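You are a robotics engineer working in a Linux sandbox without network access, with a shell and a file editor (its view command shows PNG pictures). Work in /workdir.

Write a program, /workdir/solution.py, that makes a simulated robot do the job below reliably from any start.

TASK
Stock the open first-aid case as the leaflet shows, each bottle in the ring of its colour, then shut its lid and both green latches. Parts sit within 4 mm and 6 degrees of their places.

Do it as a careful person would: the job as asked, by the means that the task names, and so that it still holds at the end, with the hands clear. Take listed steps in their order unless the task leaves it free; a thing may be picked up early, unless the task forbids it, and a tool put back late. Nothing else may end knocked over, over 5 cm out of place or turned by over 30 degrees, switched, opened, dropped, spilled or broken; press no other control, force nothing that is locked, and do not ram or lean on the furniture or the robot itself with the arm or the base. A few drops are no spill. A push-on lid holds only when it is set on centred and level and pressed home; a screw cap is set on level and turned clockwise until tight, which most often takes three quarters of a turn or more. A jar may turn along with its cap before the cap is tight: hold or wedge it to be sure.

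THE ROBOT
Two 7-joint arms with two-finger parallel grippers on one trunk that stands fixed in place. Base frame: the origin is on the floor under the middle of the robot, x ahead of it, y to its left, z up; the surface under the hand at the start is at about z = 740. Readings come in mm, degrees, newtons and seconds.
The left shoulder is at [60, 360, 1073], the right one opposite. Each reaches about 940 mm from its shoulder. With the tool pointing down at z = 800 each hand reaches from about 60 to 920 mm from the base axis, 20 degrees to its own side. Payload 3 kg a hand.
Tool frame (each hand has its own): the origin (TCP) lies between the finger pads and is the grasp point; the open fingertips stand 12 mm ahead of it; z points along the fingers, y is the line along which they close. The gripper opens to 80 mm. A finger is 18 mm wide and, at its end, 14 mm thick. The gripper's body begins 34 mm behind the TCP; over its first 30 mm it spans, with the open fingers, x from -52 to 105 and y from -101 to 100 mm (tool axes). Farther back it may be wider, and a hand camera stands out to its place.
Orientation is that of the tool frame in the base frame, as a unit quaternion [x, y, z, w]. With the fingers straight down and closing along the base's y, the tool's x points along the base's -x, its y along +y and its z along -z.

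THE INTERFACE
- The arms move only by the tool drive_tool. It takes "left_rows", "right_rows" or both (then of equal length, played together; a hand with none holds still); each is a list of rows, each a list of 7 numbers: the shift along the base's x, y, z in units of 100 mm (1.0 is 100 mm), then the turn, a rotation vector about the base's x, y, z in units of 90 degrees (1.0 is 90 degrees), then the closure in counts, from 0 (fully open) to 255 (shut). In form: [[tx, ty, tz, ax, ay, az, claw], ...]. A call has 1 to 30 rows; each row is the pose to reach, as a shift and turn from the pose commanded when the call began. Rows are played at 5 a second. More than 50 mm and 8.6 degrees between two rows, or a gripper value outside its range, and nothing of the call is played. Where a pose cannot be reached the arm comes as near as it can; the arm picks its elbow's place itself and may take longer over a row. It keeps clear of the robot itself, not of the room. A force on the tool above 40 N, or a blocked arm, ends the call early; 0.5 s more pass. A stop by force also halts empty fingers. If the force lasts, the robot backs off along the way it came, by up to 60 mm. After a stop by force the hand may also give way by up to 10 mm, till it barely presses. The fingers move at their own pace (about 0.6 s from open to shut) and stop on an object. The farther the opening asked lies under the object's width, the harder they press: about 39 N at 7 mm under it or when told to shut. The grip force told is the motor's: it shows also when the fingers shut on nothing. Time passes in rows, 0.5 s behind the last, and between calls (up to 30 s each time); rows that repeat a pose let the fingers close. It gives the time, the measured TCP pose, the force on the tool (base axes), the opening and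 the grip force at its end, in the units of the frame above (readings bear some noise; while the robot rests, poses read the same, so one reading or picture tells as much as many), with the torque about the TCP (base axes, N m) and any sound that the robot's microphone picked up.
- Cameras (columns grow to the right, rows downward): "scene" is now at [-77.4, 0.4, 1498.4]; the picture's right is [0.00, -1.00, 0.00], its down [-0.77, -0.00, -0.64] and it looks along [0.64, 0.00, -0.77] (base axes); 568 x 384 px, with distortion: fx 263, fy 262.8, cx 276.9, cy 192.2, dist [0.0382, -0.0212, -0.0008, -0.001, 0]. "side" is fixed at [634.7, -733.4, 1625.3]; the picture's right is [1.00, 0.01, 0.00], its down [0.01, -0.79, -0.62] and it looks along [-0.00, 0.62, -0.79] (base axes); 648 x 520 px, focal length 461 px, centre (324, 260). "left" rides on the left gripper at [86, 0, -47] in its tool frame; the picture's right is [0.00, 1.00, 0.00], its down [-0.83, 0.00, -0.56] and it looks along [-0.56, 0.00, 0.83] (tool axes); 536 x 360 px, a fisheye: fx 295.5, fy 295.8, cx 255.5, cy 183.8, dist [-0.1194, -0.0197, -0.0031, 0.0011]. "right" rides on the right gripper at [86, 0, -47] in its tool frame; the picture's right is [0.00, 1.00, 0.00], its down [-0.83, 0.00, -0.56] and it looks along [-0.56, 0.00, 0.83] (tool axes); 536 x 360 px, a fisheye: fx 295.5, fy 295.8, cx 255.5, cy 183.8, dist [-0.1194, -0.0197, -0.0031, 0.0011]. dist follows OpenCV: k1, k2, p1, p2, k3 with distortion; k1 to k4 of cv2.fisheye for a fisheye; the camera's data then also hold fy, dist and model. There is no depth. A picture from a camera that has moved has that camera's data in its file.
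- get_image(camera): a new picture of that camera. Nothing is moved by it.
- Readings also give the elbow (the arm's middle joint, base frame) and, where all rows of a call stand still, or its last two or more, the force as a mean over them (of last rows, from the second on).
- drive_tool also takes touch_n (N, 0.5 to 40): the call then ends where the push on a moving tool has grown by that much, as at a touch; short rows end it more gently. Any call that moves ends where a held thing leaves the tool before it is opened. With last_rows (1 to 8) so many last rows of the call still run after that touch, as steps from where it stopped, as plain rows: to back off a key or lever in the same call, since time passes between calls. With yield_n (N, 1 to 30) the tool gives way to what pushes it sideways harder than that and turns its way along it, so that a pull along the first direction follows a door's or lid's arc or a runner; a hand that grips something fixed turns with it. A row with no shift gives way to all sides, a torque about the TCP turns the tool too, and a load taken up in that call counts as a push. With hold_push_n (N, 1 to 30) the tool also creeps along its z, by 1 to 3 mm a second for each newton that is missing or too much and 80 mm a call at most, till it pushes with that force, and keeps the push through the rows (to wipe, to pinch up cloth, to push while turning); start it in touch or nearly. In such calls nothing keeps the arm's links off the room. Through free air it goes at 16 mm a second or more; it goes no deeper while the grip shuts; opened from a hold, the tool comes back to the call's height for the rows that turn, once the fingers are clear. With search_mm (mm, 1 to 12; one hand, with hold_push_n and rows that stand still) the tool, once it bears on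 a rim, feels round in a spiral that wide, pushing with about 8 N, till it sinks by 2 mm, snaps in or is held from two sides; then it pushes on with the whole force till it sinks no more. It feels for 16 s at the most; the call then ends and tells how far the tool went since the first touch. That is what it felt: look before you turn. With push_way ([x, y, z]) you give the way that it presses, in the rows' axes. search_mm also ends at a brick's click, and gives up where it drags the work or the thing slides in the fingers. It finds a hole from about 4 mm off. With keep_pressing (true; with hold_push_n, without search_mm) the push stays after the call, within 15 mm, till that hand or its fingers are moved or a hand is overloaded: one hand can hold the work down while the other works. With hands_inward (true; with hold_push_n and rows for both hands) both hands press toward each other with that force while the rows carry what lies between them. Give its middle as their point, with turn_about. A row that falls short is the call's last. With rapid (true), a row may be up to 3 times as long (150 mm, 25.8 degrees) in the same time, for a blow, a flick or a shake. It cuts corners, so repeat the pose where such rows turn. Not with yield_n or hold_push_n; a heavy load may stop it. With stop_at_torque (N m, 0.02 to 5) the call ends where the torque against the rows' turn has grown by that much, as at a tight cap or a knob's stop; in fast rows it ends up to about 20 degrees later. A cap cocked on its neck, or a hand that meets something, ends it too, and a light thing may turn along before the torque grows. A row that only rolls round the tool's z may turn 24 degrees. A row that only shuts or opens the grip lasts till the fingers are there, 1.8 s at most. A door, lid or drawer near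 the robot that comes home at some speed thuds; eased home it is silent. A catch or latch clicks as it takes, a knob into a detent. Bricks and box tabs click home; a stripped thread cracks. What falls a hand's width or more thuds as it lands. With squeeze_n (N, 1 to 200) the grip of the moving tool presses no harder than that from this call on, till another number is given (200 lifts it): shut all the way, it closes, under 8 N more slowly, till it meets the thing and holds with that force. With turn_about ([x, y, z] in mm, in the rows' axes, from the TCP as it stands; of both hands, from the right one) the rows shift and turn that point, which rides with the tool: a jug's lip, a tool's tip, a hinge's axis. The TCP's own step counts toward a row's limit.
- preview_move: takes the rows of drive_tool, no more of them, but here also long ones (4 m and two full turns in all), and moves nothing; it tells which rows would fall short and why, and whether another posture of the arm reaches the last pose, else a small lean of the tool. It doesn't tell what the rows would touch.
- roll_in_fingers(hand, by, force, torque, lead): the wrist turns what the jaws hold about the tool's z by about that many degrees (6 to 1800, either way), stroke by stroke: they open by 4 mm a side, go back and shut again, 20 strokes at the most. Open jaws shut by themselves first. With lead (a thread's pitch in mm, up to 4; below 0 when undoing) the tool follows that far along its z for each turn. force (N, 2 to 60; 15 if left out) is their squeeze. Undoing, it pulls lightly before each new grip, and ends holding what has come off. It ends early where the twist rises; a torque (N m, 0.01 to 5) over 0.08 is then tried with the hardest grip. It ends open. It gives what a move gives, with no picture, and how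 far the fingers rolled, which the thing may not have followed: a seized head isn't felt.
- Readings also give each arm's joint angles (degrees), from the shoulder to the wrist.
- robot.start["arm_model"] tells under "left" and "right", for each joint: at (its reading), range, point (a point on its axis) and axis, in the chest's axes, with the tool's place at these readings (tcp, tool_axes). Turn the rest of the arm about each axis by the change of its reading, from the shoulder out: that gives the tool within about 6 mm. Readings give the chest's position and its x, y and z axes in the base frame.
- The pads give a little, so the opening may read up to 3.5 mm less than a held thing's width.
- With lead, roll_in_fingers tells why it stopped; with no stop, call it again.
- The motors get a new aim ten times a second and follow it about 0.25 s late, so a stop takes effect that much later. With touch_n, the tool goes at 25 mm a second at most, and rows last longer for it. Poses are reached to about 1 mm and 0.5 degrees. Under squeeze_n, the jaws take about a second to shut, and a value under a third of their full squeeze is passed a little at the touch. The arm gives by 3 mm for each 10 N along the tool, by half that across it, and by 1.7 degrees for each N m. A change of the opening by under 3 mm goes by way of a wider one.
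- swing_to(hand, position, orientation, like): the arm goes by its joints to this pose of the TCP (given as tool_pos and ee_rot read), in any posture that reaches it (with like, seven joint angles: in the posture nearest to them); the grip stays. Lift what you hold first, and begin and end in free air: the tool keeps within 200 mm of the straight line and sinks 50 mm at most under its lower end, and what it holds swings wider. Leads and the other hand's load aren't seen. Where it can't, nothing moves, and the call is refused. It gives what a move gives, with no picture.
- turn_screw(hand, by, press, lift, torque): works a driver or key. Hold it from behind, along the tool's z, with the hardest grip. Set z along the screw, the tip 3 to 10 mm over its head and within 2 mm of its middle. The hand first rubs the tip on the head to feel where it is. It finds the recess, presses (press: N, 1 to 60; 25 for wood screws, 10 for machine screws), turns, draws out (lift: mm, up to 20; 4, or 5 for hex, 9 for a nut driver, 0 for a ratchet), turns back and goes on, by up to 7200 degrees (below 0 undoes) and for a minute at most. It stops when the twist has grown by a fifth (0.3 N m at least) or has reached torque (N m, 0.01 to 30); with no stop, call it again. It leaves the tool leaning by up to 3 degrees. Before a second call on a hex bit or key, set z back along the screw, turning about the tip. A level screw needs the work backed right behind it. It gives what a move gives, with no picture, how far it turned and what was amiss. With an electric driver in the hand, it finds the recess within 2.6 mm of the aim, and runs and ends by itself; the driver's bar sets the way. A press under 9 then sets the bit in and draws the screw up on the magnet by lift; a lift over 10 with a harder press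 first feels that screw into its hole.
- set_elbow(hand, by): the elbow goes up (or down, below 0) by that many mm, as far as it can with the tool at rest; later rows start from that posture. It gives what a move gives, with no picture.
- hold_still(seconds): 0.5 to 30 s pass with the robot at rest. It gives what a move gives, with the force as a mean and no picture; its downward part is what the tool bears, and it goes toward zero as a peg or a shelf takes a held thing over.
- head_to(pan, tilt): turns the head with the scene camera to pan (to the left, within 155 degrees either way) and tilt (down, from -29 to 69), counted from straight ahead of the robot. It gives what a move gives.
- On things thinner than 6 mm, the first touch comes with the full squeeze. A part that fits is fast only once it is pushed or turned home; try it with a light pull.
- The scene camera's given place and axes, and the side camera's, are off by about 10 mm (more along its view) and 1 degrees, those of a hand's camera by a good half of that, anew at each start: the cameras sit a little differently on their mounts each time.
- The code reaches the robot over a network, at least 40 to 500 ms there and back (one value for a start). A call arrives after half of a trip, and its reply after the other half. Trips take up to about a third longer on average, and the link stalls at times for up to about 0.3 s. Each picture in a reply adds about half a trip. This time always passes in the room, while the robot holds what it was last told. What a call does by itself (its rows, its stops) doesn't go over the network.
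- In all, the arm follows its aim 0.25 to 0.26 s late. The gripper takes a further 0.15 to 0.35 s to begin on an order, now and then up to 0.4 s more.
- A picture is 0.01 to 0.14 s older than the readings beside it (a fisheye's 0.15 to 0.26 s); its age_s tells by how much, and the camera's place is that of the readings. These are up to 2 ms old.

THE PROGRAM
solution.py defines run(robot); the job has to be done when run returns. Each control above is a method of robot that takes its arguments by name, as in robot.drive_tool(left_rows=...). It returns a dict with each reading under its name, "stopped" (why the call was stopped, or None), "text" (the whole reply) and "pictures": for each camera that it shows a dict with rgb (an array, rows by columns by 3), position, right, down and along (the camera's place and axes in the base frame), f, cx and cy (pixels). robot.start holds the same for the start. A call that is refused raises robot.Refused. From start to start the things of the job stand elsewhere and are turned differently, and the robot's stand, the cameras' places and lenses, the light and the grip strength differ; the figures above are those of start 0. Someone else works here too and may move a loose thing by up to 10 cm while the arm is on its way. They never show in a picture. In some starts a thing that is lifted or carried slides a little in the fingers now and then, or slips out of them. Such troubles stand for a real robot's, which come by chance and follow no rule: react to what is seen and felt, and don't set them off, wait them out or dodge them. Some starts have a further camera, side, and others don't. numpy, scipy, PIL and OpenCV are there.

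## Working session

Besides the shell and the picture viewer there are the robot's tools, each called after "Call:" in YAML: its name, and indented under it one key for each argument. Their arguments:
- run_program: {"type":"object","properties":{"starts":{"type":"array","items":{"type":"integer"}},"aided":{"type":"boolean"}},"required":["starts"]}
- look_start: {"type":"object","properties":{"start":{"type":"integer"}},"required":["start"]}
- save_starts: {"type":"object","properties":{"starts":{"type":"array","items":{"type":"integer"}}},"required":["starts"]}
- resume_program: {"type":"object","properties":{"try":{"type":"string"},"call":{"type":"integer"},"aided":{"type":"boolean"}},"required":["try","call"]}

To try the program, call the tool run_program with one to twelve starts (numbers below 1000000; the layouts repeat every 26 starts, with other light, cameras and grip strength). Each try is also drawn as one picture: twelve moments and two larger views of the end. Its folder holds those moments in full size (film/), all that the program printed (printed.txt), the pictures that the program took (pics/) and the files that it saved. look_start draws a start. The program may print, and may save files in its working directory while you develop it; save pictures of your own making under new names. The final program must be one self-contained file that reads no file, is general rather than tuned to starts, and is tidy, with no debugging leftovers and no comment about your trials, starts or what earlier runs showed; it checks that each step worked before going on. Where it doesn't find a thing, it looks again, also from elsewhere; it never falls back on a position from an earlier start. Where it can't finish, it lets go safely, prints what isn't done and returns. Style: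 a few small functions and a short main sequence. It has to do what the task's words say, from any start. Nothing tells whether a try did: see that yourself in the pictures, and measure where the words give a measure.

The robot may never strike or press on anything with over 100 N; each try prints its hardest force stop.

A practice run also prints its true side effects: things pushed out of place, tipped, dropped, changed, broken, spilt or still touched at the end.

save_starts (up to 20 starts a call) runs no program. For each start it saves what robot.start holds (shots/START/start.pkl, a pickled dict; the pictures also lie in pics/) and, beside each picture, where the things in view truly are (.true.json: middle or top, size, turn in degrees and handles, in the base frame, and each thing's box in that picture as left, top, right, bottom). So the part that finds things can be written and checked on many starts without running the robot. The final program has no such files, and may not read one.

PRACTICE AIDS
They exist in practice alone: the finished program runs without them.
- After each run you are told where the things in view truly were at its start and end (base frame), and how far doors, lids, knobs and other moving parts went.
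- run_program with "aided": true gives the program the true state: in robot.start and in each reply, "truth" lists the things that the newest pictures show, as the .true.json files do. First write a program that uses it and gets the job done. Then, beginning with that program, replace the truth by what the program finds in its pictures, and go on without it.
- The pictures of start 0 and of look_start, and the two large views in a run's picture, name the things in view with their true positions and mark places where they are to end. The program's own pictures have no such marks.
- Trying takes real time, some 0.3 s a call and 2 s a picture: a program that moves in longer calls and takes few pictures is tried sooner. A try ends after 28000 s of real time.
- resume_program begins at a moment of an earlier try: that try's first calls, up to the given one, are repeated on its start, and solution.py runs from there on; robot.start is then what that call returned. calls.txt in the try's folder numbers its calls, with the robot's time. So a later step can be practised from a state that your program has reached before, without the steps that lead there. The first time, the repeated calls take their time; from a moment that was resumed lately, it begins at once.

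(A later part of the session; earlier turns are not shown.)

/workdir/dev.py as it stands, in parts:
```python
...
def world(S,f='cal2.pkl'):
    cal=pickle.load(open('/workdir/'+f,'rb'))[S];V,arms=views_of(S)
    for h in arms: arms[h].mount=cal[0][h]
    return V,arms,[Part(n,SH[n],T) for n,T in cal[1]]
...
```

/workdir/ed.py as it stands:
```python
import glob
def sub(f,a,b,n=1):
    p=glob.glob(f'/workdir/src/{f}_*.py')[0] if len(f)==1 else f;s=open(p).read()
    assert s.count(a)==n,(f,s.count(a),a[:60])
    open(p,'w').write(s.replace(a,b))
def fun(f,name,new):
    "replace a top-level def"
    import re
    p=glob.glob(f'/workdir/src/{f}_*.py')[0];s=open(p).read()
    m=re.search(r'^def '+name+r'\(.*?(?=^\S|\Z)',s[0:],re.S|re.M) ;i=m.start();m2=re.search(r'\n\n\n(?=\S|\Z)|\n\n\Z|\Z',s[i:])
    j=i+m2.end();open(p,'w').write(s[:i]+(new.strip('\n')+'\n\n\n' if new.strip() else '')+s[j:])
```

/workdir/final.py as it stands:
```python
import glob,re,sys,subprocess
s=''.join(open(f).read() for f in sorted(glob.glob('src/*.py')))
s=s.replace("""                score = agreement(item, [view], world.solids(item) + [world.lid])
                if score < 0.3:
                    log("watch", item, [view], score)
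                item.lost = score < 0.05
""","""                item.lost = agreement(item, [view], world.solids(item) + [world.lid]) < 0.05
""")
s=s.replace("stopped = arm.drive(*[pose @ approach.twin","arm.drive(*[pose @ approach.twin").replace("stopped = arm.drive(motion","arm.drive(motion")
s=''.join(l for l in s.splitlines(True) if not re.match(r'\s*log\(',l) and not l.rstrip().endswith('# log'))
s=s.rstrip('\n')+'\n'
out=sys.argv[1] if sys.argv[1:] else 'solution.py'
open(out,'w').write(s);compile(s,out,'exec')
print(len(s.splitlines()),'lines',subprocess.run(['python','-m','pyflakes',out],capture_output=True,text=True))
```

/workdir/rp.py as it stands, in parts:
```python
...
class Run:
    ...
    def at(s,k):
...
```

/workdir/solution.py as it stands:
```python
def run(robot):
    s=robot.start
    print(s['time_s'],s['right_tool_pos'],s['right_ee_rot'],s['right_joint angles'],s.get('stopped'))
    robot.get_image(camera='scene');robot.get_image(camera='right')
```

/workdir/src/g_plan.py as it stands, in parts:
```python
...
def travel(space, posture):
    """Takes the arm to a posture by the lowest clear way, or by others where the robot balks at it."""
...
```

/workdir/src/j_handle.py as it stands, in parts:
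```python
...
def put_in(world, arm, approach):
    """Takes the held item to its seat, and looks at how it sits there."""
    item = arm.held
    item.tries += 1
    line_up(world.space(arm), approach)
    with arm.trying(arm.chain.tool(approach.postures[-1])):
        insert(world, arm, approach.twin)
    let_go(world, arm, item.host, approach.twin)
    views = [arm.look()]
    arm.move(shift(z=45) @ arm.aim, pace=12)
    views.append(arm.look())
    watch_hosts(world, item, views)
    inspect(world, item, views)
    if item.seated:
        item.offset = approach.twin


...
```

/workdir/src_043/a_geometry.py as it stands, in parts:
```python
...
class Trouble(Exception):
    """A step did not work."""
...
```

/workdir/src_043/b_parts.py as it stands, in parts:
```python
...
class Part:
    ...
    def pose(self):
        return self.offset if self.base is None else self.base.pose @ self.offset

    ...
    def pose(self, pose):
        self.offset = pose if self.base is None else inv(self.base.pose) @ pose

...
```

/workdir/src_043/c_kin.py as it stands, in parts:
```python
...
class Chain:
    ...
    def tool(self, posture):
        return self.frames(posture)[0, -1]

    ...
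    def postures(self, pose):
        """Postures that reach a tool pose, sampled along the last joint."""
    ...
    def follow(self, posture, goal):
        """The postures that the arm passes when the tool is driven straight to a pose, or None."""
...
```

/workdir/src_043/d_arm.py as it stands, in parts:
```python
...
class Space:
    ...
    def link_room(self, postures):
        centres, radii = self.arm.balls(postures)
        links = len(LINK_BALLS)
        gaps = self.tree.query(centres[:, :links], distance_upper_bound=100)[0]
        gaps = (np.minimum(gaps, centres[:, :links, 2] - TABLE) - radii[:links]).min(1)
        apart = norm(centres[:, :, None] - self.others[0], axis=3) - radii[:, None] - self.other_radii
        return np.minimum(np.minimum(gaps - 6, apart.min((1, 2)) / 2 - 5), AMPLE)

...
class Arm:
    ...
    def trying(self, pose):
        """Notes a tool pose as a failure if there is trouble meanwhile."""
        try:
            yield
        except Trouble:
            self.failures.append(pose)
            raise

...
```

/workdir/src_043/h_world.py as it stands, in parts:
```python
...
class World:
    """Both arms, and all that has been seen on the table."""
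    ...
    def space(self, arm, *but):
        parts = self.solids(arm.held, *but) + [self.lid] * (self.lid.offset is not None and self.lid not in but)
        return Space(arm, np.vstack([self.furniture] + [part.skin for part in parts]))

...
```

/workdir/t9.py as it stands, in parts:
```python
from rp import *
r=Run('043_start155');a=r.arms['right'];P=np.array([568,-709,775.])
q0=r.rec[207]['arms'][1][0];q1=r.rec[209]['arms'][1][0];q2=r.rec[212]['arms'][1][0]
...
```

```bash
cd /workdir && grep -n "Approach(\|best_approach(\|plan_stroke(" src/*.py; sed -n '/^def plan_slide/,/^def seat_test/p' src/i_way.py | head -50; python final.py; python lint.py | head -8; diff tidy_042.py solution.py
```

```text
src/g_plan.py:144:def best_approach(space, loaded, options, exits, bound):
src/g_plan.py:146:    best = Approach(bound)
src/g_plan.py:154:                    best = Approach(cost + detour + tightness(room), shifts[::-1], postures[::-1], twin)
src/g_plan.py:192:    return best_approach(empty, loaded, options, exits, bound)
src/g_plan.py:219:    return best_approach(space.with_hand(grip.width + RELEASE), loaded, options, exits, bound)
src/g_plan.py:326:def plan_stroke(spaces, options):
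src/g_plan.py:329:    best, arm = Approach(HOPELESS), spaces[0].arm
src/g_plan.py:340:                    best = Approach(total, [UP * 75, UP * 20], postures, twin)
src/i_way.py:46:    return plan_stroke(spaces, [(cost, [pose @ grip for pose in path + [shift(z=90) @ goal]], grip) for cost, grip in grips])
src/j_handle.py:449:        approach = best_approach(hand, hand, options, lambda _: [(0, [UP * 60]), (1, [UP * 25])], HOPELESS)
src/l_shut.py:38:    return plan_stroke(spaces, [(cost, [pinch_pose(world, index, lid_angle, hand) for lid_angle in angles], (index, hand))
src/l_shut.py:79:    return plan_stroke([space] * len(FINGERTIP_PATH), [(cost, fingertip_poses(world, index, hand), hand)
def plan_slide(world, arm, goal):
    """The approach to the case's front wall by which an arm can slide it to a pose."""
    path = slide_path(world.case.pose, goal)[:-1:3] + [goal]
    spaces = []
    for pose in path + [goal]:
        with world.supposing(pose):
            spaces.append(world.space(arm).with_hand(WALL_OPENING))
    grips = [(cost, shift(z=2 * world.tray.seated) @ grip) for cost, grip, *_ in WALL_GRIPS]
    return plan_stroke(spaces, [(cost, [pose @ grip for pose in path + [shift(z=90) @ goal]], grip) for cost, grip in grips])


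def access_test(world, items):
    """A test of whether the case, where it stands, lets an arm get at one of some items; None if it already does or never would."""
    def has_access():
        spaces = {arm: Space(arm, np.vstack([part.skin[::2] for part in kit])) for arm in world.arms}
        return any(spaces[arm].with_hand(opening).room(pick.postures[::-3], 12) >= 12 for arm, opening, pick in picks)

    kit, picks = world.kit(), []
    for item, arm in product([item for item in items if item not in kit], world.arms):
        space = world.space(arm, item, *kit)
        grips, takes = (any_grips if item.tilt > 10 else direct_grips)(space, item)
        plans = ((arm, pick_opening(grip.width, grip.snug), plan_pick(space, item, grip, takes, 30 + grips[0].cost - grip.cost))
                 for grip in grips)
        picks += islice((plan for plan in plans if plan[2]), 6)
    return has_access if picks and not has_access() else None


def can_place(world, arm, item):
    space = world.space(arm, item)
    return any(plan_place(space, item, grip, item.host.pose, item.berths) for grip in item.grips)


def seat_test(world, items):
2729 lines CompletedProcess(args=['python', '-m', 'pyflakes', 'solution.py'], returncode=1, stdout='', stderr='
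python3.13: No module named pyflakes\n')
unused local proper_grips space
unused local direct_grips space
unused local guesses score
undefined []
longest [(37, 'leaflet_steps'), (30, 'locate'), (27, 'meet_the_case'), (24, 'case_stands'), (23, 'lower_lid'), (23, 'insert'), (23, 'guesses'), (23, 'calibrate')] maxline 150
35 # ---------------------------------------------------------------- poses
98 # ---------------------------------------------------------------- the parts
392 # ---------------------------------------------------------------- the arms' geometry
1131a1132,1138
> def keeps_high(chain, path):
>     """Whether the tool stays well over the table on a path, except near its ends."""
>     places = chain.frames(path)[:, -1, :3, 3]
>     slopes = [end[2] - 25 + norm((places - end)[:, :2], axis=1) / 3 for end in places[[0, -1]]]
>     return (places[:, 2] > np.minimum(np.minimum(*slopes), TABLE + 170)).all()
> 
> 
1137c1144
<         if arm.chain.slack(stops[1]) > 1 and space.room(path, enough) >= enough:
---
>         if arm.chain.slack(stops[1]) > 1 and keeps_high(arm.chain, path) and space.room(path, enough) >= enough:
1192a1200,1209
> def line_up(space, approach):
>     """Takes the arm to the start of an approach. The robot may pick a posture of its own, so the end is checked anew."""
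>     arm = space.arm
>     travel(space, approach.postures[0])
>     path = arm.chain.follow(arm.posture, arm.chain.tool(approach.postures[-1]))
>     if path is not None and space.link_room(path[-1])[0] < -8:
>         arm.shunned.append(approach.postures[-1])
>         raise Trouble("the arm has no room in the posture that it took")
> 
> 
1486a1504,1509
>     def pierces(self, part):
>         """Whether a part would reach through a wall of the case."""
>         points = moved(inv(self.case.pose), part.skin)
>         beyond = (abs(points[points[:, 2] < 70, :2]) - (137, 82)).max(1)
>         return (beyond > 4).any() and (beyond < -4).any()
> 
1915c1938
<     starts, fits = [item.pose], []
---
>     starts, fits = [item.pose], [(-np.inf, 0, item.pose)]
1926c1949,1950
<         fits.append((share - doubt + (hunt.gain(guess.pose) if far else 0), share - min(gap / 80, 0.08), guess.pose))
---
>         if not world.pierces(guess):
>             fits.append((share - doubt + (hunt.gain(guess.pose) if far else 0), share - min(gap / 80, 0.08), guess.pose))
1937c1961
<     travel(world.space(arm), approach.postures[0])
---
>     line_up(world.space(arm), approach)
2143c2167
<     travel(world.space(arm), approach.postures[0])
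---
>     line_up(world.space(arm), approach)
2182c2206
<             travel(space, approach.postures[0])
---
>             line_up(space, approach)
2544c2568
<     world.case.lost = not spot(world, world.case, views, enough=0.1)
---
>     world.case.lost, world.lid.lost = not spot(world, world.case, views, enough=0.1), False
2577c2601
<     spot(world, world.case, [view], LIKELY_STILL)
---
>     spot(world, world.case, [view], STILL)
2666,2667c2690,2691
<         if upcoming is None:
<             look_at_case(world)
---
>     elif world.lid.lost:
>         look_at_case(world)
2668a2693
>         world.lid.lost = True
```

```bash
cd /workdir && python - <<'E'
from ed import *
fun('g','line_up','''
def line_up(space, posture, end):
    """Takes the arm to a posture from which it is to drive to a pose. The robot may pick a posture
    of its own, so the room at that pose is checked anew."""
    arm = space.arm
    travel(space, posture)
    path = arm.chain.follow(arm.posture, end)
    if path is not None and space.link_room(path[-1])[0] < -8:
        arm.shunned.append(posture)
        raise Trouble("the arm has no room in the posture that it took")
''')
sub('j','''    line_up(world.space(arm), approach)
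    planned''','''    line_up(world.space(arm), approach.postures[0], part.pose @ grip)
    planned''')
sub('j','''    item = arm.held
    item.tries += 1
    line_up(world.space(arm), approach)
    with arm.trying(arm.chain.tool(approach.postures[-1])):''','''    item, end = arm.held, arm.chain.tool(approach.postures[-1])
    item.tries += 1
    line_up(world.space(arm), approach.postures[0], end)
    with arm.trying(end):''')
sub('j',"            line_up(space, approach)\n","            line_up(space, approach.postures[0], arm.chain.tool(approach.postures[-1]))\n")
E
python final.py | cut -c1-12; python lint.py | head -5; cat > t12.py <<'E'
from rp import *
import dev
dev.travel=lambda *a:None
r=Run('043_start155')
for k,e in ((179,183),(187,189),(209,211),(190,204),(212,222),(66,67)):
    w,it,V=r.at(k);a=min(w.arms,key=lambda a:a.pose[2,3]);end=r.rec[e]['arms'][w.arms.index(a)][1]
    try: line_up(w.space(a),a.posture,end);print(k,'ok')
    except Trouble as t: print(k,t)
print(World(types.SimpleNamespace(start=r.d['start'])).lid.lost)
E
python t12.py; sed -n '/^def take_step/,/^$/p' solution.py; cp solution.py tidy_045.py; rm -rf src_045; cp -r src src_045
```

```text
2730 lines C
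unused local proper_grips space
unused local direct_grips space
unused local guesses score
undefined []
longest [(37, 'leaflet_steps'), (30, 'locate'), (27, 'meet_the_case'), (24, 'case_stands'), (23, 'lower_lid'), (23, 'insert'), (23, 'guesses'), (23, 'calibrate')] maxline 150
179 the arm has no room in the posture that it took
187 ok
209 ok
190 ok
212 ok
66 ok
True
def take_step(world):
    """Does the next thing: stocking in the leaflet's order, then the lid, then the latches."""
    waiting = next(filter(None, ([item for item in step if not item.seated] for step in world.steps)), None)
    if world.case.lost:
        seek_case(world)
    elif waiting:
        advance(world, waiting)
        upcoming = next((item for item in world.items if not item.seated), None)
        if upcoming not in waiting and upcoming in (world.tray, None):
            review(world)
    elif world.lid.lost:
        look_at_case(world)
    else:
        world.lid.lost = True
        if world.lid_angle <= 2:
            shut_latch(world, min(world.open_latches(), key=lambda index: world.pressed[index]))
        elif can_shut(world) or not make_way(world, lambda: can_shut(world)):
            lower_lid(world)
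        look_at_case(world)
```

Call:
run_program:
  starts: [181,179,159,160,161,162,163,164,165,166,173,176]

```text
start 181: the program ran to its end; ended at 2176 s after 1052 calls; force stops 0; side effects: none; picture: runs/045_start181/film.png
truly, at the start (base frame, mm): first-aid case middle [632.0, -63.0, 780.0], turned -179.0 degrees; low divider middle [729.0, 186.0, 767.0], turned -91.0 degrees; tall divider middle [779.0, 184.0, 780.0], turned -91.0 degrees; chest syrup carton middle [481.0, 358.0, 760.0], turned -87.0 degrees; blue wipes pack middle [697.0, 422.0, 754.0], turned 24.0 degrees; spirit bottle middle [767.0, -419.0, 798.0], turned 78.0 degrees; lotion bottle middle [846.0, -470.0, 789.0], turned 56.0 degrees; saline bottle middle [657.0, -463.0, 788.0], turned 113.0 degrees; iodine bottle middle [592.0, -479.0, 784.0], turned -51.0 degrees; bottle carrier middle [880.0, -176.0, 784.0], turned 3.0 degrees; sleeved gauze bandage middle [497.0, -320.0, 754.0], turned 168.0 degrees; sleeved gauze bandage middle [569.0, -314.0, 754.0], turned -173.0 degrees; pink strapping roll middle [364.0, -193.0, 752.0], turned 172.0 degrees; pink strapping roll middle [345.0, -322.0, 752.0], turned -26.0 degrees; blue strapping roll middle [676.0, -296.0, 752.0], turned 59.0 degrees; blue strapping roll middle [323.0, -435.0, 752.0], turned 164.0 degrees
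truly, at the end (base frame, mm): first-aid case middle [436.0, -143.0, 780.0], turned 162.0 degrees; low divider middle [486.0, -156.0, 765.0], turned 72.0 degrees; tall divider middle [404.0, -131.0, 778.0], turned -107.0 degrees; spirit bottle middle [359.0, -171.0, 806.0], turned -134.0 degrees; lotion bottle middle [350.0, -60.0, 797.0], turned 38.0 degrees; saline bottle middle [322.0, -132.0, 796.0], turned -10.0 degrees; iodine bottle middle [388.0, -99.0, 792.0], turned -54.0 degrees; bottle carrier middle [355.0, -115.0, 788.0], turned 161.0 degrees; sleeved gauze bandage middle [502.0, -163.0, 806.0], turned -18.0 degrees; sleeved gauze bandage middle [542.0, -173.0, 806.0], turned -18.0 degrees; pink strapping roll middle [453.0, -94.0, 829.0], turned 124.0 degrees; pink strapping roll middle [452.0, -93.0, 804.0], turned 1.0 degrees; blue strapping roll middle [421.0, -188.0, 829.0], turned 101.0 degrees; blue strapping roll middle [423.0, -189.0, 804.0], turned 57.0 degrees; elastic bandage middle [438.0, -141.0, 817.0], turned 68.0 degrees; dressings tray middle [488.0, -157.0, 821.0], turned 163.0 degrees
The case is stocked and latched.

start 179: the program ran to its end; ended at 1706 s after 935 calls; force stops 0; side effects: none; picture: runs/045_start179/film.png
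truly, at the start (base frame, mm): first-aid case middle [687.0, 62.0, 780.0], turned 0.0 degrees; low divider middle [785.0, 352.0, 767.0], turned -74.0 degrees; tall divider middle [833.0, 366.0, 780.0], turned -74.0 degrees; chest syrup carton middle [645.0, 489.0, 760.0], turned 29.0 degrees; blue wipes pack middle [793.0, 545.0, 754.0], turned -64.0 degrees; spirit bottle middle [714.0, -272.0, 798.0], turned -16.0 degrees; lotion bottle middle [848.0, -424.0, 789.0], turned -33.0 degrees; saline bottle middle [422.0, -323.0, 788.0], turned -15.0 degrees; iodine bottle middle [758.0, -339.0, 784.0], turned 119.0 degrees; bottle carrier middle [867.0, -196.0, 784.0], turned -33.0 degrees; sleeved gauze bandage middle [570.0, -215.0, 754.0], turned -178.0 degrees; sleeved gauze bandage middle [664.0, -129.0, 754.0], turned -168.0 degrees; pink strapping roll middle [440.0, -189.0, 752.0], turned 97.0 degrees; pink strapping roll middle [670.0, -349.0, 752.0], turned 8.0 degrees; blue strapping roll middle [753.0, -437.0, 752.0], turned 161.0 degrees; blue strapping roll middle [837.0, -336.0, 752.0], turned -12.0 degrees
truly, at the end (base frame, mm): first-aid case middle [687.0, 61.0, 780.0], turned 0.0 degrees; low divider middle [635.0, 59.0, 765.0], turned 90.0 degrees; tall divider middle [721.0, 59.0, 778.0], turned 90.0 degrees; chest syrup carton middle [593.0, 59.0, 764.0], turned 0.0 degrees; blue wipes pack middle [678.0, 59.0, 758.0], turned 0.0 degrees; spirit bottle middle [751.0, 110.0, 806.0], turned 29.0 degrees; lotion bottle middle [793.0, 7.0, 797.0], turned 11.0 degrees; saline bottle middle [799.0, 85.0, 796.0], turned -166.0 degrees; iodine bottle middle [746.0, 33.0, 792.0], turned 148.0 degrees; bottle carrier middle [772.0, 59.0, 788.0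], turned -1.0 degrees; sleeved gauze bandage middle [578.0, 60.0, 806.0], turned -1.0 degrees; sleeved gauze bandage middle [619.0, 60.0, 806.0], turned 179.0 degrees; pink strapping roll middle [687.0, 8.0, 804.0], turned 141.0 degrees; pink strapping roll middle [687.0, 9.0, 829.0], turned 53.0 degrees; blue strapping roll middle [687.0, 108.0, 829.0], turned -169.0 degrees; blue strapping roll middle [687.0, 108.0, 804.0], turned 33.0 degrees
The case is stocked and latched.

start 159: the program ran to its end; ended at 1919 s after 885 calls; force stops 0; side effects: none; picture: runs/045_start159/film.png
truly, at the start (base frame, mm): first-aid case middle [444.0, -5.0, 780.0], turned -138.0 degrees; low divider middle [705.0, 235.0, 767.0], turned -122.0 degrees; tall divider middle [747.0, 208.0, 780.0], turned -122.0 degrees; chest syrup carton middle [558.0, 455.0, 760.0], turned -146.0 degrees; blue wipes pack middle [735.0, 489.0, 754.0], turned -78.0 degrees; spirit bottle middle [725.0, -300.0, 798.0], turned 123.0 degrees; lotion bottle middle [633.0, -402.0, 789.0], turned 108.0 degrees; saline bottle middle [845.0, -323.0, 788.0], turned 144.0 degrees; iodine bottle middle [526.0, -476.0, 784.0], turned -52.0 degrees; bottle carrier middle [871.0, -132.0, 784.0], turned 47.0 degrees; sleeved gauze bandage middle [506.0, -245.0, 754.0], turned -180.0 degrees; sleeved gauze bandage middle [657.0, -194.0, 754.0], turned 179.0 degrees; pink strapping roll middle [404.0, -363.0, 752.0], turned -87.0 degrees; pink strapping roll middle [575.0, -281.0, 752.0], turned -174.0 degrees; blue strapping roll middle [860.0, -460.0, 752.0], turned 49.0 degrees; blue strapping roll middle [737.0, -68.0, 752.0], turned 166.0 degrees
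truly, at the end (base frame, mm): first-aid case middle [444.0, -2.0, 780.0], turned -138.0 degrees; low divider middle [481.0, 35.0, 765.0], turned 132.0 degrees; tall divider middle [417.0, -23.0, 778.0], turned 132.0 degrees; chest syrup carton middle [513.0, 64.0, 764.0], turned -138.0 degrees; blue wipes pack middle [448.0, 7.0, 758.0], turned -138.0 degrees; spirit bottle middle [429.0, -79.0, 806.0], turned 0.0 degrees; lotion bottle middle [329.0, -32.0, 797.0], turned 165.0 degrees; saline bottle middle [377.0, -92.0, 796.0], turned -24.0 degrees; iodine bottle middle [382.0, -19.0, 792.0], turned 20.0 degrees; bottle carrier middle [379.0, -56.0, 788.0], turned -138.0 degrees; sleeved gauze bandage middle [524.0, 73.0, 806.0], turned 42.0 degrees; sleeved gauze bandage middle [495.0, 46.0, 806.0], turned 42.0 degrees; pink strapping roll middle [410.0, 38.0, 804.0], turned -105.0 degrees; pink strapping roll middle [410.0, 37.0, 829.0], turned -176.0 degrees; blue strapping roll middle [477.0, -36.0, 804.0], turned 91.0 degrees; blue strapping roll middle [477.0, -37.0, 829.0], turned -33.0 degrees
The case is stocked and latched.

start 160: the program ran to its end; ended at 1586 s after 900 calls; force stops 0; side effects: none; picture: runs/045_start160/film.png
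truly, at the start (base frame, mm): first-aid case middle [629.0, 44.0, 780.0], turned 84.0 degrees; low divider middle [703.0, 298.0, 767.0], turned -81.0 degrees; tall divider middle [752.0, 306.0, 780.0], turned -81.0 degrees; chest syrup carton middle [630.0, 566.0, 760.0], turned 102.0 degrees; blue wipes pack middle [727.0, 443.0, 754.0], turned 108.0 degrees; spirit bottle middle [883.0, -384.0, 798.0], turned 156.0 degrees; lotion bottle middle [711.0, -332.0, 789.0], turned 4.0 degrees; saline bottle middle [875.0, -306.0, 788.0], turned -58.0 degrees; iodine bottle middle [807.0, -306.0, 784.0], turned -46.0 degrees; bottle carrier middle [887.0, -97.0, 784.0], turned 15.0 degrees; sleeved gauze bandage middle [499.0, -186.0, 754.0], turned 174.0 degrees; sleeved gauze bandage middle [591.0, -189.0, 754.0], turned -180.0 degrees; pink strapping roll middle [769.0, -150.0, 752.0], turned 134.0 degrees; pink strapping roll middle [632.0, -396.0, 752.0], turned -172.0 degrees; blue strapping roll middle [547.0, -350.0, 752.0], turned -150.0 degrees; blue strapping roll middle [738.0, -253.0, 752.0], turned 162.0 degrees
truly, at the end (base frame, mm): first-aid case middle [592.0, 3.0, 780.0], turned 83.0 degrees; low divider middle [589.0, -49.0, 765.0], turned 173.0 degrees; tall divider middle [599.0, 36.0, 778.0], turned 173.0 degrees; chest syrup carton middle [584.0, -91.0, 764.0], turned -97.0 degrees; blue wipes pack middle [595.0, -6.0, 758.0], turned 83.0 degrees; spirit bottle middle [552.0, 73.0, 806.0], turned -61.0 degrees; lotion bottle middle [659.0, 101.0, 797.0], turned -63.0 degrees; saline bottle middle [584.0, 117.0, 796.0], turned 24.0 degrees; iodine bottle middle [627.0, 57.0, 792.0], turned -128.0 degrees; bottle carrier middle [605.0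, 87.0, 788.0], turned 82.0 degrees; sleeved gauze bandage middle [580.0, -105.0, 806.0], turned -97.0 degrees; sleeved gauze bandage middle [586.0, -66.0, 806.0], turned 83.0 degrees; pink strapping roll middle [644.0, -3.0, 804.0], turned 172.0 degrees; pink strapping roll middle [643.0, -4.0, 829.0], turned -119.0 degrees; blue strapping roll middle [545.0, 9.0, 804.0], turned 172.0 degrees; blue strapping roll middle [546.0, 9.0, 829.0], turned 125.0 degrees
The case is stocked and latched.

start 161: the program ran to its end; ended at 1196 s after 534 calls; force stops 0; side effects: none; picture: runs/045_start161/film.png
truly, at the start (base frame, mm): first-aid case middle [554.0, -73.0, 780.0], turned 4.0 degrees; low divider middle [716.0, 201.0, 767.0], turned -113.0 degrees; tall divider middle [762.0, 181.0, 780.0], turned -113.0 degrees; chest syrup carton middle [602.0, 422.0, 760.0], turned -7.0 degrees; blue wipes pack middle [728.0, 408.0, 754.0], turned 132.0 degrees; spirit bottle middle [531.0, -472.0, 798.0], turned 96.0 degrees; lotion bottle middle [725.0, -531.0, 789.0], turned 24.0 degrees; saline bottle middle [858.0, -224.0, 788.0], turned 3.0 degrees; iodine bottle middle [941.0, -283.0, 784.0], turned -1.0 degrees; bottle carrier middle [829.0, -90.0, 784.0], turned -24.0 degrees; sleeved gauze bandage middle [399.0, -260.0, 754.0], turned 146.0 degrees; sleeved gauze bandage middle [563.0, -289.0, 754.0], turned -173.0 degrees; pink strapping roll middle [312.0, -289.0, 752.0], turned -151.0 degrees; pink strapping roll middle [426.0, -363.0, 752.0], turned -10.0 degrees; blue strapping roll middle [422.0, -520.0, 752.0], turned -142.0 degrees; blue strapping roll middle [612.0, -481.0, 752.0], turned -147.0 degrees
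truly, at the end (base frame, mm): first-aid case middle [555.0, -73.0, 780.0], turned 4.0 degrees; low divider middle [503.0, -80.0, 765.0], turned -86.0 degrees; tall divider middle [605.0, -76.0, 746.0], turned -31.0 degrees; chest syrup carton middle [602.0, 422.0, 760.0], turned -7.0 degrees; blue wipes pack middle [728.0, 408.0, 754.0], turned 132.0 degrees; spirit bottle middle [531.0, -472.0, 798.0], turned 96.0 degrees; lotion bottle middle [725.0, -531.0, 789.0], turned 24.0 degrees; saline bottle middle [858.0, -224.0, 788.0], turned 3.0 degrees; iodine bottle middle [941.0, -283.0, 784.0], turned -1.0 degrees; bottle carrier middle [829.0, -90.0, 784.0], turned -24.0 degrees; sleeved gauze bandage middle [399.0, -260.0, 754.0], turned 146.0 degrees; sleeved gauze bandage middle [563.0, -289.0, 754.0], turned -173.0 degrees; pink strapping roll middle [312.0, -289.0, 752.0], turned -151.0 degrees; pink strapping roll middle [426.0, -363.0, 752.0], turned -10.0 degrees; blue strapping roll middle [422.0, -520.0, 752.0], turned -142.0 degrees; blue strapping roll middle [612.0, -481.0, 752.0], turned -147.0 degrees
Not done: placing the tall divider, placing the syrup carton, placing the wipes pack, placing the bottle carrier, placing the iodine bottle, placing the saline bottle, placing the lotion bottle, placing the spirit bottle, placing the tray, placing the gauze bandage, placing the gauze bandage, placing the blue roll, placing the pink roll, placing the blue roll, placing the pink roll, placing the beige roll, shutting the lid, shutting the left latch, shutting the right latch

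start 162: the program ran to its end; ended at 2067 s after 1028 calls; force stops 1, the hardest at 40 N; side effects: none; picture: runs/045_start162/film.png
truly, at the start (base frame, mm): first-aid case middle [479.0, -48.0, 780.0], turned 172.0 degrees; low divider middle [725.0, 296.0, 767.0], turned -101.0 degrees; tall divider middle [774.0, 287.0, 780.0], turned -101.0 degrees; chest syrup carton middle [498.0, 418.0, 760.0], turned -100.0 degrees; blue wipes pack middle [681.0, 485.0, 754.0], turned -39.0 degrees; spirit bottle middle [798.0, -383.0, 798.0], turned -88.0 degrees; lotion bottle middle [743.0, -272.0, 789.0], turned -85.0 degrees; saline bottle middle [899.0, -338.0, 788.0], turned -166.0 degrees; iodine bottle middle [697.0, -453.0, 784.0], turned 165.0 degrees; bottle carrier middle [785.0, -49.0, 784.0], turned 166.0 degrees; sleeved gauze bandage middle [494.0, -237.0, 754.0], turned 167.0 degrees; sleeved gauze bandage middle [616.0, -289.0, 754.0], turned 174.0 degrees; pink strapping roll middle [617.0, -418.0, 752.0], turned -158.0 degrees; pink strapping roll middle [418.0, -426.0, 752.0], turned -170.0 degrees; blue strapping roll middle [384.0, -198.0, 752.0], turned -157.0 degrees; blue strapping roll middle [396.0, -268.0, 752.0], turned -89.0 degrees
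truly, at the end (base frame, mm): first-aid case middle [520.0, 56.0, 780.0], turned -179.0 degrees; low divider middle [572.0, 58.0, 765.0], turned 91.0 degrees; tall divider middle [486.0, 57.0, 778.0], turned -89.0 degrees; chest syrup carton middle [610.0, 54.0, 764.0], turned -180.0 degrees; blue wipes pack middle [525.0, 55.0, 758.0], turned -179.0 degrees; spirit bottle middle [455.0, 4.0, 806.0], turned -29.0 degrees; lotion bottle middle [410.0, 105.0, 797.0], turned -69.0 degrees; saline bottle middle [406.0, 28.0, 796.0], turned 60.0 degrees; iodine bottle middle [459.0, 81.0, 792.0], turned -179.0 degrees; bottle carrier middle [433.0, 55.0, 788.0], turned -179.0 degrees; sleeved gauze bandage middle [629.0, 59.0, 806.0], turned -179.0 degrees; sleeved gauze bandage middle [589.0, 58.0, 806.0], turned 1.0 degrees; pink strapping roll middle [521.0, 107.0, 829.0], turned -97.0 degrees; pink strapping roll middle [520.0, 107.0, 804.0], turned -93.0 degrees; blue strapping roll middle [521.0, 7.0, 829.0], turned 23.0 degrees; blue strapping roll middle [521.0, 7.0, 804.0], turned 106.0 degrees
The case is stocked and latched.

start 163: the program ran to its end; ended at 2024 s after 1146 calls; force stops 0; side effects: none; picture: runs/045_start163/film.png
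truly, at the start (base frame, mm): first-aid case middle [414.0, 41.0, 780.0], turned -179.0 degrees; low divider middle [753.0, 274.0, 767.0], turned -93.0 degrees; tall divider middle [803.0, 271.0, 780.0], turned -93.0 degrees; chest syrup carton middle [581.0, 481.0, 760.0], turned 110.0 degrees; blue wipes pack middle [782.0, 469.0, 754.0], turned 171.0 degrees; spirit bottle middle [451.0, -251.0, 798.0], turned 85.0 degrees; lotion bottle middle [897.0, -449.0, 789.0], turned 143.0 degrees; saline bottle middle [703.0, -501.0, 788.0], turned 82.0 degrees; iodine bottle middle [615.0, -413.0, 784.0], turned 132.0 degrees; bottle carrier middle [851.0, -23.0, 784.0], turned -176.0 degrees; sleeved gauze bandage middle [560.0, -167.0, 754.0], turned -177.0 degrees; sleeved gauze bandage middle [729.0, -267.0, 754.0], turned -156.0 degrees; pink strapping roll middle [768.0, -440.0, 752.0], turned 171.0 degrees; pink strapping roll middle [438.0, -436.0, 752.0], turned 72.0 degrees; blue strapping roll middle [567.0, -345.0, 752.0], turned 172.0 degrees; blue strapping roll middle [938.0, -341.0, 752.0], turned 141.0 degrees
truly, at the end (base frame, mm): first-aid case middle [411.0, 86.0, 780.0], turned -179.0 degrees; low divider middle [463.0, 88.0, 765.0], turned 91.0 degrees; tall divider middle [377.0, 88.0, 778.0], turned -89.0 degrees; chest syrup carton middle [506.0, 91.0, 764.0], turned 2.0 degrees; blue wipes pack middle [419.0, 89.0, 758.0], turned 2.0 degrees; spirit bottle middle [347.0, 35.0, 806.0], turned 176.0 degrees; lotion bottle middle [304.0, 136.0, 797.0], turned -35.0 degrees; saline bottle middle [299.0, 59.0, 796.0], turned 144.0 degrees; iodine bottle middle [351.0, 112.0, 792.0], turned -121.0 degrees; bottle carrier middle [325.0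, 86.0, 788.0], turned -179.0 degrees; sleeved gauze bandage middle [521.0, 91.0, 806.0], turned 1.0 degrees; sleeved gauze bandage middle [481.0, 91.0, 806.0], turned -178.0 degrees; pink strapping roll middle [411.0, 137.0, 829.0], turned -144.0 degrees; pink strapping roll middle [411.0, 138.0, 804.0], turned 136.0 degrees; blue strapping roll middle [414.0, 37.0, 829.0], turned 42.0 degrees; blue strapping roll middle [413.0, 37.0, 804.0], turned 48.0 degrees
The case is stocked and latched.

start 164: the program ran to its end; ended at 1672 s after 915 calls; force stops 0; side effects: none; picture: runs/045_start164/film.png
truly, at the start (base frame, mm): first-aid case middle [467.0, 133.0, 780.0], turned 82.0 degrees; low divider middle [718.0, 321.0, 767.0], turned -114.0 degrees; tall divider middle [764.0, 301.0, 780.0], turned -114.0 degrees; chest syrup carton middle [584.0, 563.0, 760.0], turned 1.0 degrees; blue wipes pack middle [726.0, 528.0, 754.0], turned 100.0 degrees; spirit bottle middle [443.0, -342.0, 798.0], turned 34.0 degrees; lotion bottle middle [719.0, -256.0, 789.0], turned -25.0 degrees; saline bottle middle [768.0, -3.0, 788.0], turned 51.0 degrees; iodine bottle middle [862.0, -316.0, 784.0], turned -82.0 degrees; bottle carrier middle [768.0, -135.0, 784.0], turned -90.0 degrees; sleeved gauze bandage middle [628.0, -31.0, 754.0], turned -171.0 degrees; sleeved gauze bandage middle [494.0, -116.0, 754.0], turned 146.0 degrees; pink strapping roll middle [620.0, -145.0, 752.0], turned 44.0 degrees; pink strapping roll middle [527.0, -219.0, 752.0], turned -135.0 degrees; blue strapping roll middle [643.0, -266.0, 752.0], turned -44.0 degrees; blue strapping roll middle [267.0, -112.0, 752.0], turned -23.0 degrees
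truly, at the end (base frame, mm): first-aid case middle [466.0, 134.0, 780.0], turned 83.0 degrees; low divider middle [462.0, 82.0, 765.0], turned 173.0 degrees; tall divider middle [473.0, 167.0, 778.0], turned -7.0 degrees; chest syrup carton middle [456.0, 40.0, 764.0], turned 83.0 degrees; blue wipes pack middle [468.0, 125.0, 758.0], turned -97.0 degrees; spirit bottle middle [426.0, 203.0, 806.0], turned 41.0 degrees; lotion bottle middle [533.0, 232.0, 797.0], turned 43.0 degrees; saline bottle middle [458.0, 248.0, 796.0], turned 149.0 degrees; iodine bottle middle [502.0, 188.0, 792.0], turned -59.0 degrees; bottle carrier middle [480.0, 218.0, 788.0], turned 82.0 degrees; sleeved gauze bandage middle [454.0, 26.0, 806.0], turned -98.0 degrees; sleeved gauze bandage middle [459.0, 66.0, 806.0], turned -98.0 degrees; pink strapping roll middle [518.0, 126.0, 829.0], turned 37.0 degrees; pink strapping roll middle [518.0, 126.0, 804.0], turned -113.0 degrees; blue strapping roll middle [420.0, 140.0, 829.0], turned 113.0 degrees; blue strapping roll middle [419.0, 140.0, 804.0], turned -16.0 degrees
The case is stocked and latched.

start 165: the program ran to its end; ended at 1780 s after 961 calls; force stops 0; side effects: none; picture: runs/045_start165/film.png
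truly, at the start (base frame, mm): first-aid case middle [640.0, -7.0, 780.0], turned 178.0 degrees; low divider middle [786.0, 219.0, 767.0], turned -109.0 degrees; tall divider middle [833.0, 202.0, 780.0], turned -109.0 degrees; chest syrup carton middle [559.0, 464.0, 760.0], turned 17.0 degrees; blue wipes pack middle [767.0, 489.0, 754.0], turned 155.0 degrees; spirit bottle middle [504.0, -382.0, 798.0], turned -72.0 degrees; lotion bottle middle [824.0, -245.0, 789.0], turned 6.0 degrees; saline bottle middle [732.0, -305.0, 788.0], turned -25.0 degrees; iodine bottle middle [669.0, -436.0, 784.0], turned -50.0 degrees; bottle carrier middle [940.0, -174.0, 784.0], turned -159.0 degrees; sleeved gauze bandage middle [569.0, -213.0, 754.0], turned 177.0 degrees; sleeved gauze bandage middle [659.0, -234.0, 754.0], turned -170.0 degrees; pink strapping roll middle [741.0, -218.0, 752.0], turned -179.0 degrees; pink strapping roll middle [403.0, -411.0, 752.0], turned 99.0 degrees; blue strapping roll middle [454.0, -137.0, 752.0], turned -178.0 degrees; blue strapping roll middle [600.0, -490.0, 752.0], turned 133.0 degrees
truly, at the end (base frame, mm): first-aid case middle [437.0, 111.0, 780.0], turned 178.0 degrees; low divider middle [489.0, 112.0, 765.0], turned 88.0 degrees; tall divider middle [404.0, 115.0, 778.0], turned -92.0 degrees; chest syrup carton middle [532.0, 111.0, 764.0], turned -2.0 degrees; blue wipes pack middle [445.0, 112.0, 758.0], turned -2.0 degrees; spirit bottle middle [370.0, 64.0, 806.0], turned 16.0 degrees; lotion bottle middle [332.0, 167.0, 797.0], turned 33.0 degrees; saline bottle middle [324.0, 91.0, 796.0], turned -178.0 degrees; iodine bottle middle [380.0, 140.0, 792.0], turned -23.0 degrees; bottle carrier middle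 [351.0, 116.0, 788.0], turned 177.0 degrees; sleeved gauze bandage middle [505.0, 112.0, 806.0], turned 178.0 degrees; sleeved gauze bandage middle [545.0, 109.0, 806.0], turned 178.0 degrees; pink strapping roll middle [438.0, 163.0, 804.0], turned 179.0 degrees; pink strapping roll middle [438.0, 164.0, 829.0], turned -82.0 degrees; blue strapping roll middle [435.0, 64.0, 804.0], turned -46.0 degrees; blue strapping roll middle [435.0, 64.0, 829.0], turned -154.0 degrees
The case is stocked and latched.

start 166: the program ran to its end; ended at 1912 s after 1139 calls; force stops 0; side effects: none; picture: runs/045_start166/film.png
truly, at the start (base frame, mm): first-aid case middle [594.0, 27.0, 780.0], turned -3.0 degrees; low divider middle [763.0, 289.0, 767.0], turned -72.0 degrees; tall divider middle [810.0, 304.0, 780.0], turned -72.0 degrees; chest syrup carton middle [578.0, 459.0, 760.0], turned -129.0 degrees; blue wipes pack middle [746.0, 464.0, 754.0], turned -11.0 degrees; spirit bottle middle [462.0, -463.0, 798.0], turned 127.0 degrees; lotion bottle middle [748.0, -338.0, 789.0], turned 133.0 degrees; saline bottle middle [378.0, -238.0, 788.0], turned 96.0 degrees; iodine bottle middle [647.0, -351.0, 784.0], turned 13.0 degrees; bottle carrier middle [891.0, -141.0, 784.0], turned 72.0 degrees; sleeved gauze bandage middle [509.0, -242.0, 754.0], turned -168.0 degrees; sleeved gauze bandage middle [702.0, -217.0, 754.0], turned 149.0 degrees; pink strapping roll middle [485.0, -110.0, 752.0], turned -80.0 degrees; pink strapping roll middle [597.0, -480.0, 752.0], turned 157.0 degrees; blue strapping roll middle [594.0, -160.0, 752.0], turned 139.0 degrees; blue strapping roll middle [515.0, -347.0, 752.0], turned 149.0 degrees
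truly, at the end (base frame, mm): first-aid case middle [593.0, 24.0, 780.0], turned -3.0 degrees; low divider middle [542.0, 25.0, 765.0], turned 87.0 degrees; tall divider middle [627.0, 21.0, 778.0], turned -93.0 degrees; chest syrup carton middle [498.0, 27.0, 764.0], turned 177.0 degrees; blue wipes pack middle [585.0, 23.0, 758.0], turned 177.0 degrees; spirit bottle middle [661.0, 71.0, 806.0], turned 64.0 degrees; lotion bottle middle [699.0, -34.0, 797.0], turned 173.0 degrees; saline bottle middle [708.0, 43.0, 796.0], turned -13.0 degrees; iodine bottle middle [651.0, -6.0, 792.0], turned -20.0 degrees; bottle carrier middle [680.0, 18.0, 788.0], turned -3.0 degrees; sleeved gauze bandage middle [486.0, 27.0, 806.0], turned 177.0 degrees; sleeved gauze bandage middle [525.0, 25.0, 806.0], turned -3.0 degrees; pink strapping roll middle [592.0, -28.0, 829.0], turned -92.0 degrees; pink strapping roll middle [592.0, -28.0, 804.0], turned -146.0 degrees; blue strapping roll middle [597.0, 71.0, 829.0], turned 136.0 degrees; blue strapping roll middle [597.0, 71.0, 804.0], turned -169.0 degrees
The case is stocked and latched.

start 173: the program ran to its end; ended at 1903 s after 889 calls; force stops 0; side effects: none; picture: runs/045_start173/film.png
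truly, at the start (base frame, mm): first-aid case middle [615.0, 116.0, 780.0], turned -89.0 degrees; low divider middle [696.0, 354.0, 767.0], turned -88.0 degrees; tall divider middle [745.0, 356.0, 780.0], turned -88.0 degrees; chest syrup carton middle [644.0, 495.0, 760.0], turned 84.0 degrees; blue wipes pack middle [674.0, 610.0, 754.0], turned -124.0 degrees; spirit bottle middle [653.0, -280.0, 798.0], turned 173.0 degrees; lotion bottle middle [791.0, -228.0, 789.0], turned 69.0 degrees; saline bottle middle [682.0, -80.0, 788.0], turned -67.0 degrees; iodine bottle middle [524.0, -320.0, 784.0], turned 78.0 degrees; bottle carrier middle [863.0, -6.0, 784.0], turned -173.0 degrees; sleeved gauze bandage middle [473.0, -59.0, 754.0], turned 170.0 degrees; sleeved gauze bandage middle [556.0, -146.0, 754.0], turned -166.0 degrees; pink strapping roll middle [369.0, -254.0, 752.0], turned -70.0 degrees; pink strapping roll middle [359.0, -186.0, 752.0], turned -124.0 degrees; blue strapping roll middle [481.0, -215.0, 752.0], turned -72.0 degrees; blue strapping roll middle [348.0, -14.0, 752.0], turned 41.0 degrees
truly, at the end (base frame, mm): first-aid case middle [576.0, 76.0, 780.0], turned -30.0 degrees; low divider middle [529.0, 99.0, 765.0], turned -120.0 degrees; tall divider middle [604.0, 56.0, 778.0], turned -120.0 degrees; chest syrup carton middle [492.0, 121.0, 764.0], turned 151.0 degrees; blue wipes pack middle [567.0, 81.0, 758.0], turned 149.0 degrees; spirit bottle middle [658.0, 86.0, 806.0], turned 83.0 degrees; lotion bottle middle [643.0, -23.0, 797.0], turned 69.0 degrees; saline bottle middle [687.0, 41.0, 796.0], turned -22.0 degrees; iodine bottle middle [614.0, 22.0, 792.0], turned 78.0 degrees; bottle carrier middle [650.0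, 32.0, 788.0], turned -30.0 degrees; sleeved gauze bandage middle [479.0, 128.0, 806.0], turned 151.0 degrees; sleeved gauze bandage middle [515.0, 109.0, 806.0], turned 150.0 degrees; pink strapping roll middle [550.0, 30.0, 804.0], turned -54.0 degrees; pink strapping roll middle [549.0, 31.0, 829.0], turned -123.0 degrees; blue strapping roll middle [599.0, 117.0, 804.0], turned -42.0 degrees; blue strapping roll middle [598.0, 117.0, 829.0], turned -3.0 degrees
The case is stocked and latched.

start 176: the program ran to its end; ended at 1608 s after 934 calls; force stops 0; side effects: none; picture: runs/045_start176/film.png
truly, at the start (base frame, mm): first-aid case middle [444.0, -16.0, 780.0], turned -2.0 degrees; low divider middle [697.0, 136.0, 767.0], turned -88.0 degrees; tall divider middle [747.0, 137.0, 780.0], turned -88.0 degrees; chest syrup carton middle [472.0, 377.0, 760.0], turned -102.0 degrees; blue wipes pack middle [703.0, 357.0, 754.0], turned 54.0 degrees; spirit bottle middle [730.0, -80.0, 798.0], turned 137.0 degrees; lotion bottle middle [340.0, -519.0, 789.0], turned -144.0 degrees; saline bottle middle [528.0, -412.0, 788.0], turned -149.0 degrees; iodine bottle middle [685.0, -359.0, 784.0], turned -33.0 degrees; bottle carrier middle [756.0, -199.0, 784.0], turned 110.0 degrees; sleeved gauze bandage middle [511.0, -202.0, 754.0], turned 170.0 degrees; sleeved gauze bandage middle [615.0, -308.0, 754.0], turned 175.0 degrees; pink strapping roll middle [378.0, -154.0, 752.0], turned -43.0 degrees; pink strapping roll middle [702.0, -527.0, 752.0], turned 162.0 degrees; blue strapping roll middle [588.0, -182.0, 752.0], turned 74.0 degrees; blue strapping roll middle [579.0, -483.0, 752.0], turned 62.0 degrees
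truly, at the end (base frame, mm): first-aid case middle [444.0, -19.0, 780.0], turned -1.0 degrees; tall divider middle [479.0, -21.0, 778.0], turned 89.0 degrees; chest syrup carton middle [349.0, -19.0, 764.0], turned 179.0 degrees; blue wipes pack middle [435.0, -22.0, 758.0], turned -1.0 degrees; spirit bottle middle [510.0, 28.0, 806.0], turned 61.0 degrees; lotion bottle middle [551.0, -74.0, 797.0], turned -130.0 degrees; saline bottle middle [558.0, 1.0, 796.0], turned -76.0 degrees; iodine bottle middle [503.0, -49.0, 792.0], turned -19.0 degrees; bottle carrier middle [530.0, -24.0, 788.0], turned -1.0 degrees; sleeved gauze bandage middle [377.0, -20.0, 806.0], turned 179.0 degrees; sleeved gauze bandage middle [336.0, -18.0, 806.0], turned -1.0 degrees; pink strapping roll middle [444.0, -71.0, 829.0], turned 1.0 degrees; pink strapping roll middle [444.0, -71.0, 804.0], turned -169.0 degrees; blue strapping roll middle [446.0, 28.0, 804.0], turned 14.0 degrees; blue strapping roll middle [446.0, 28.0, 829.0], turned 105.0 degrees; elastic bandage middle [445.0, -21.0, 817.0], turned 123.0 degrees
The case is stocked and latched.
```

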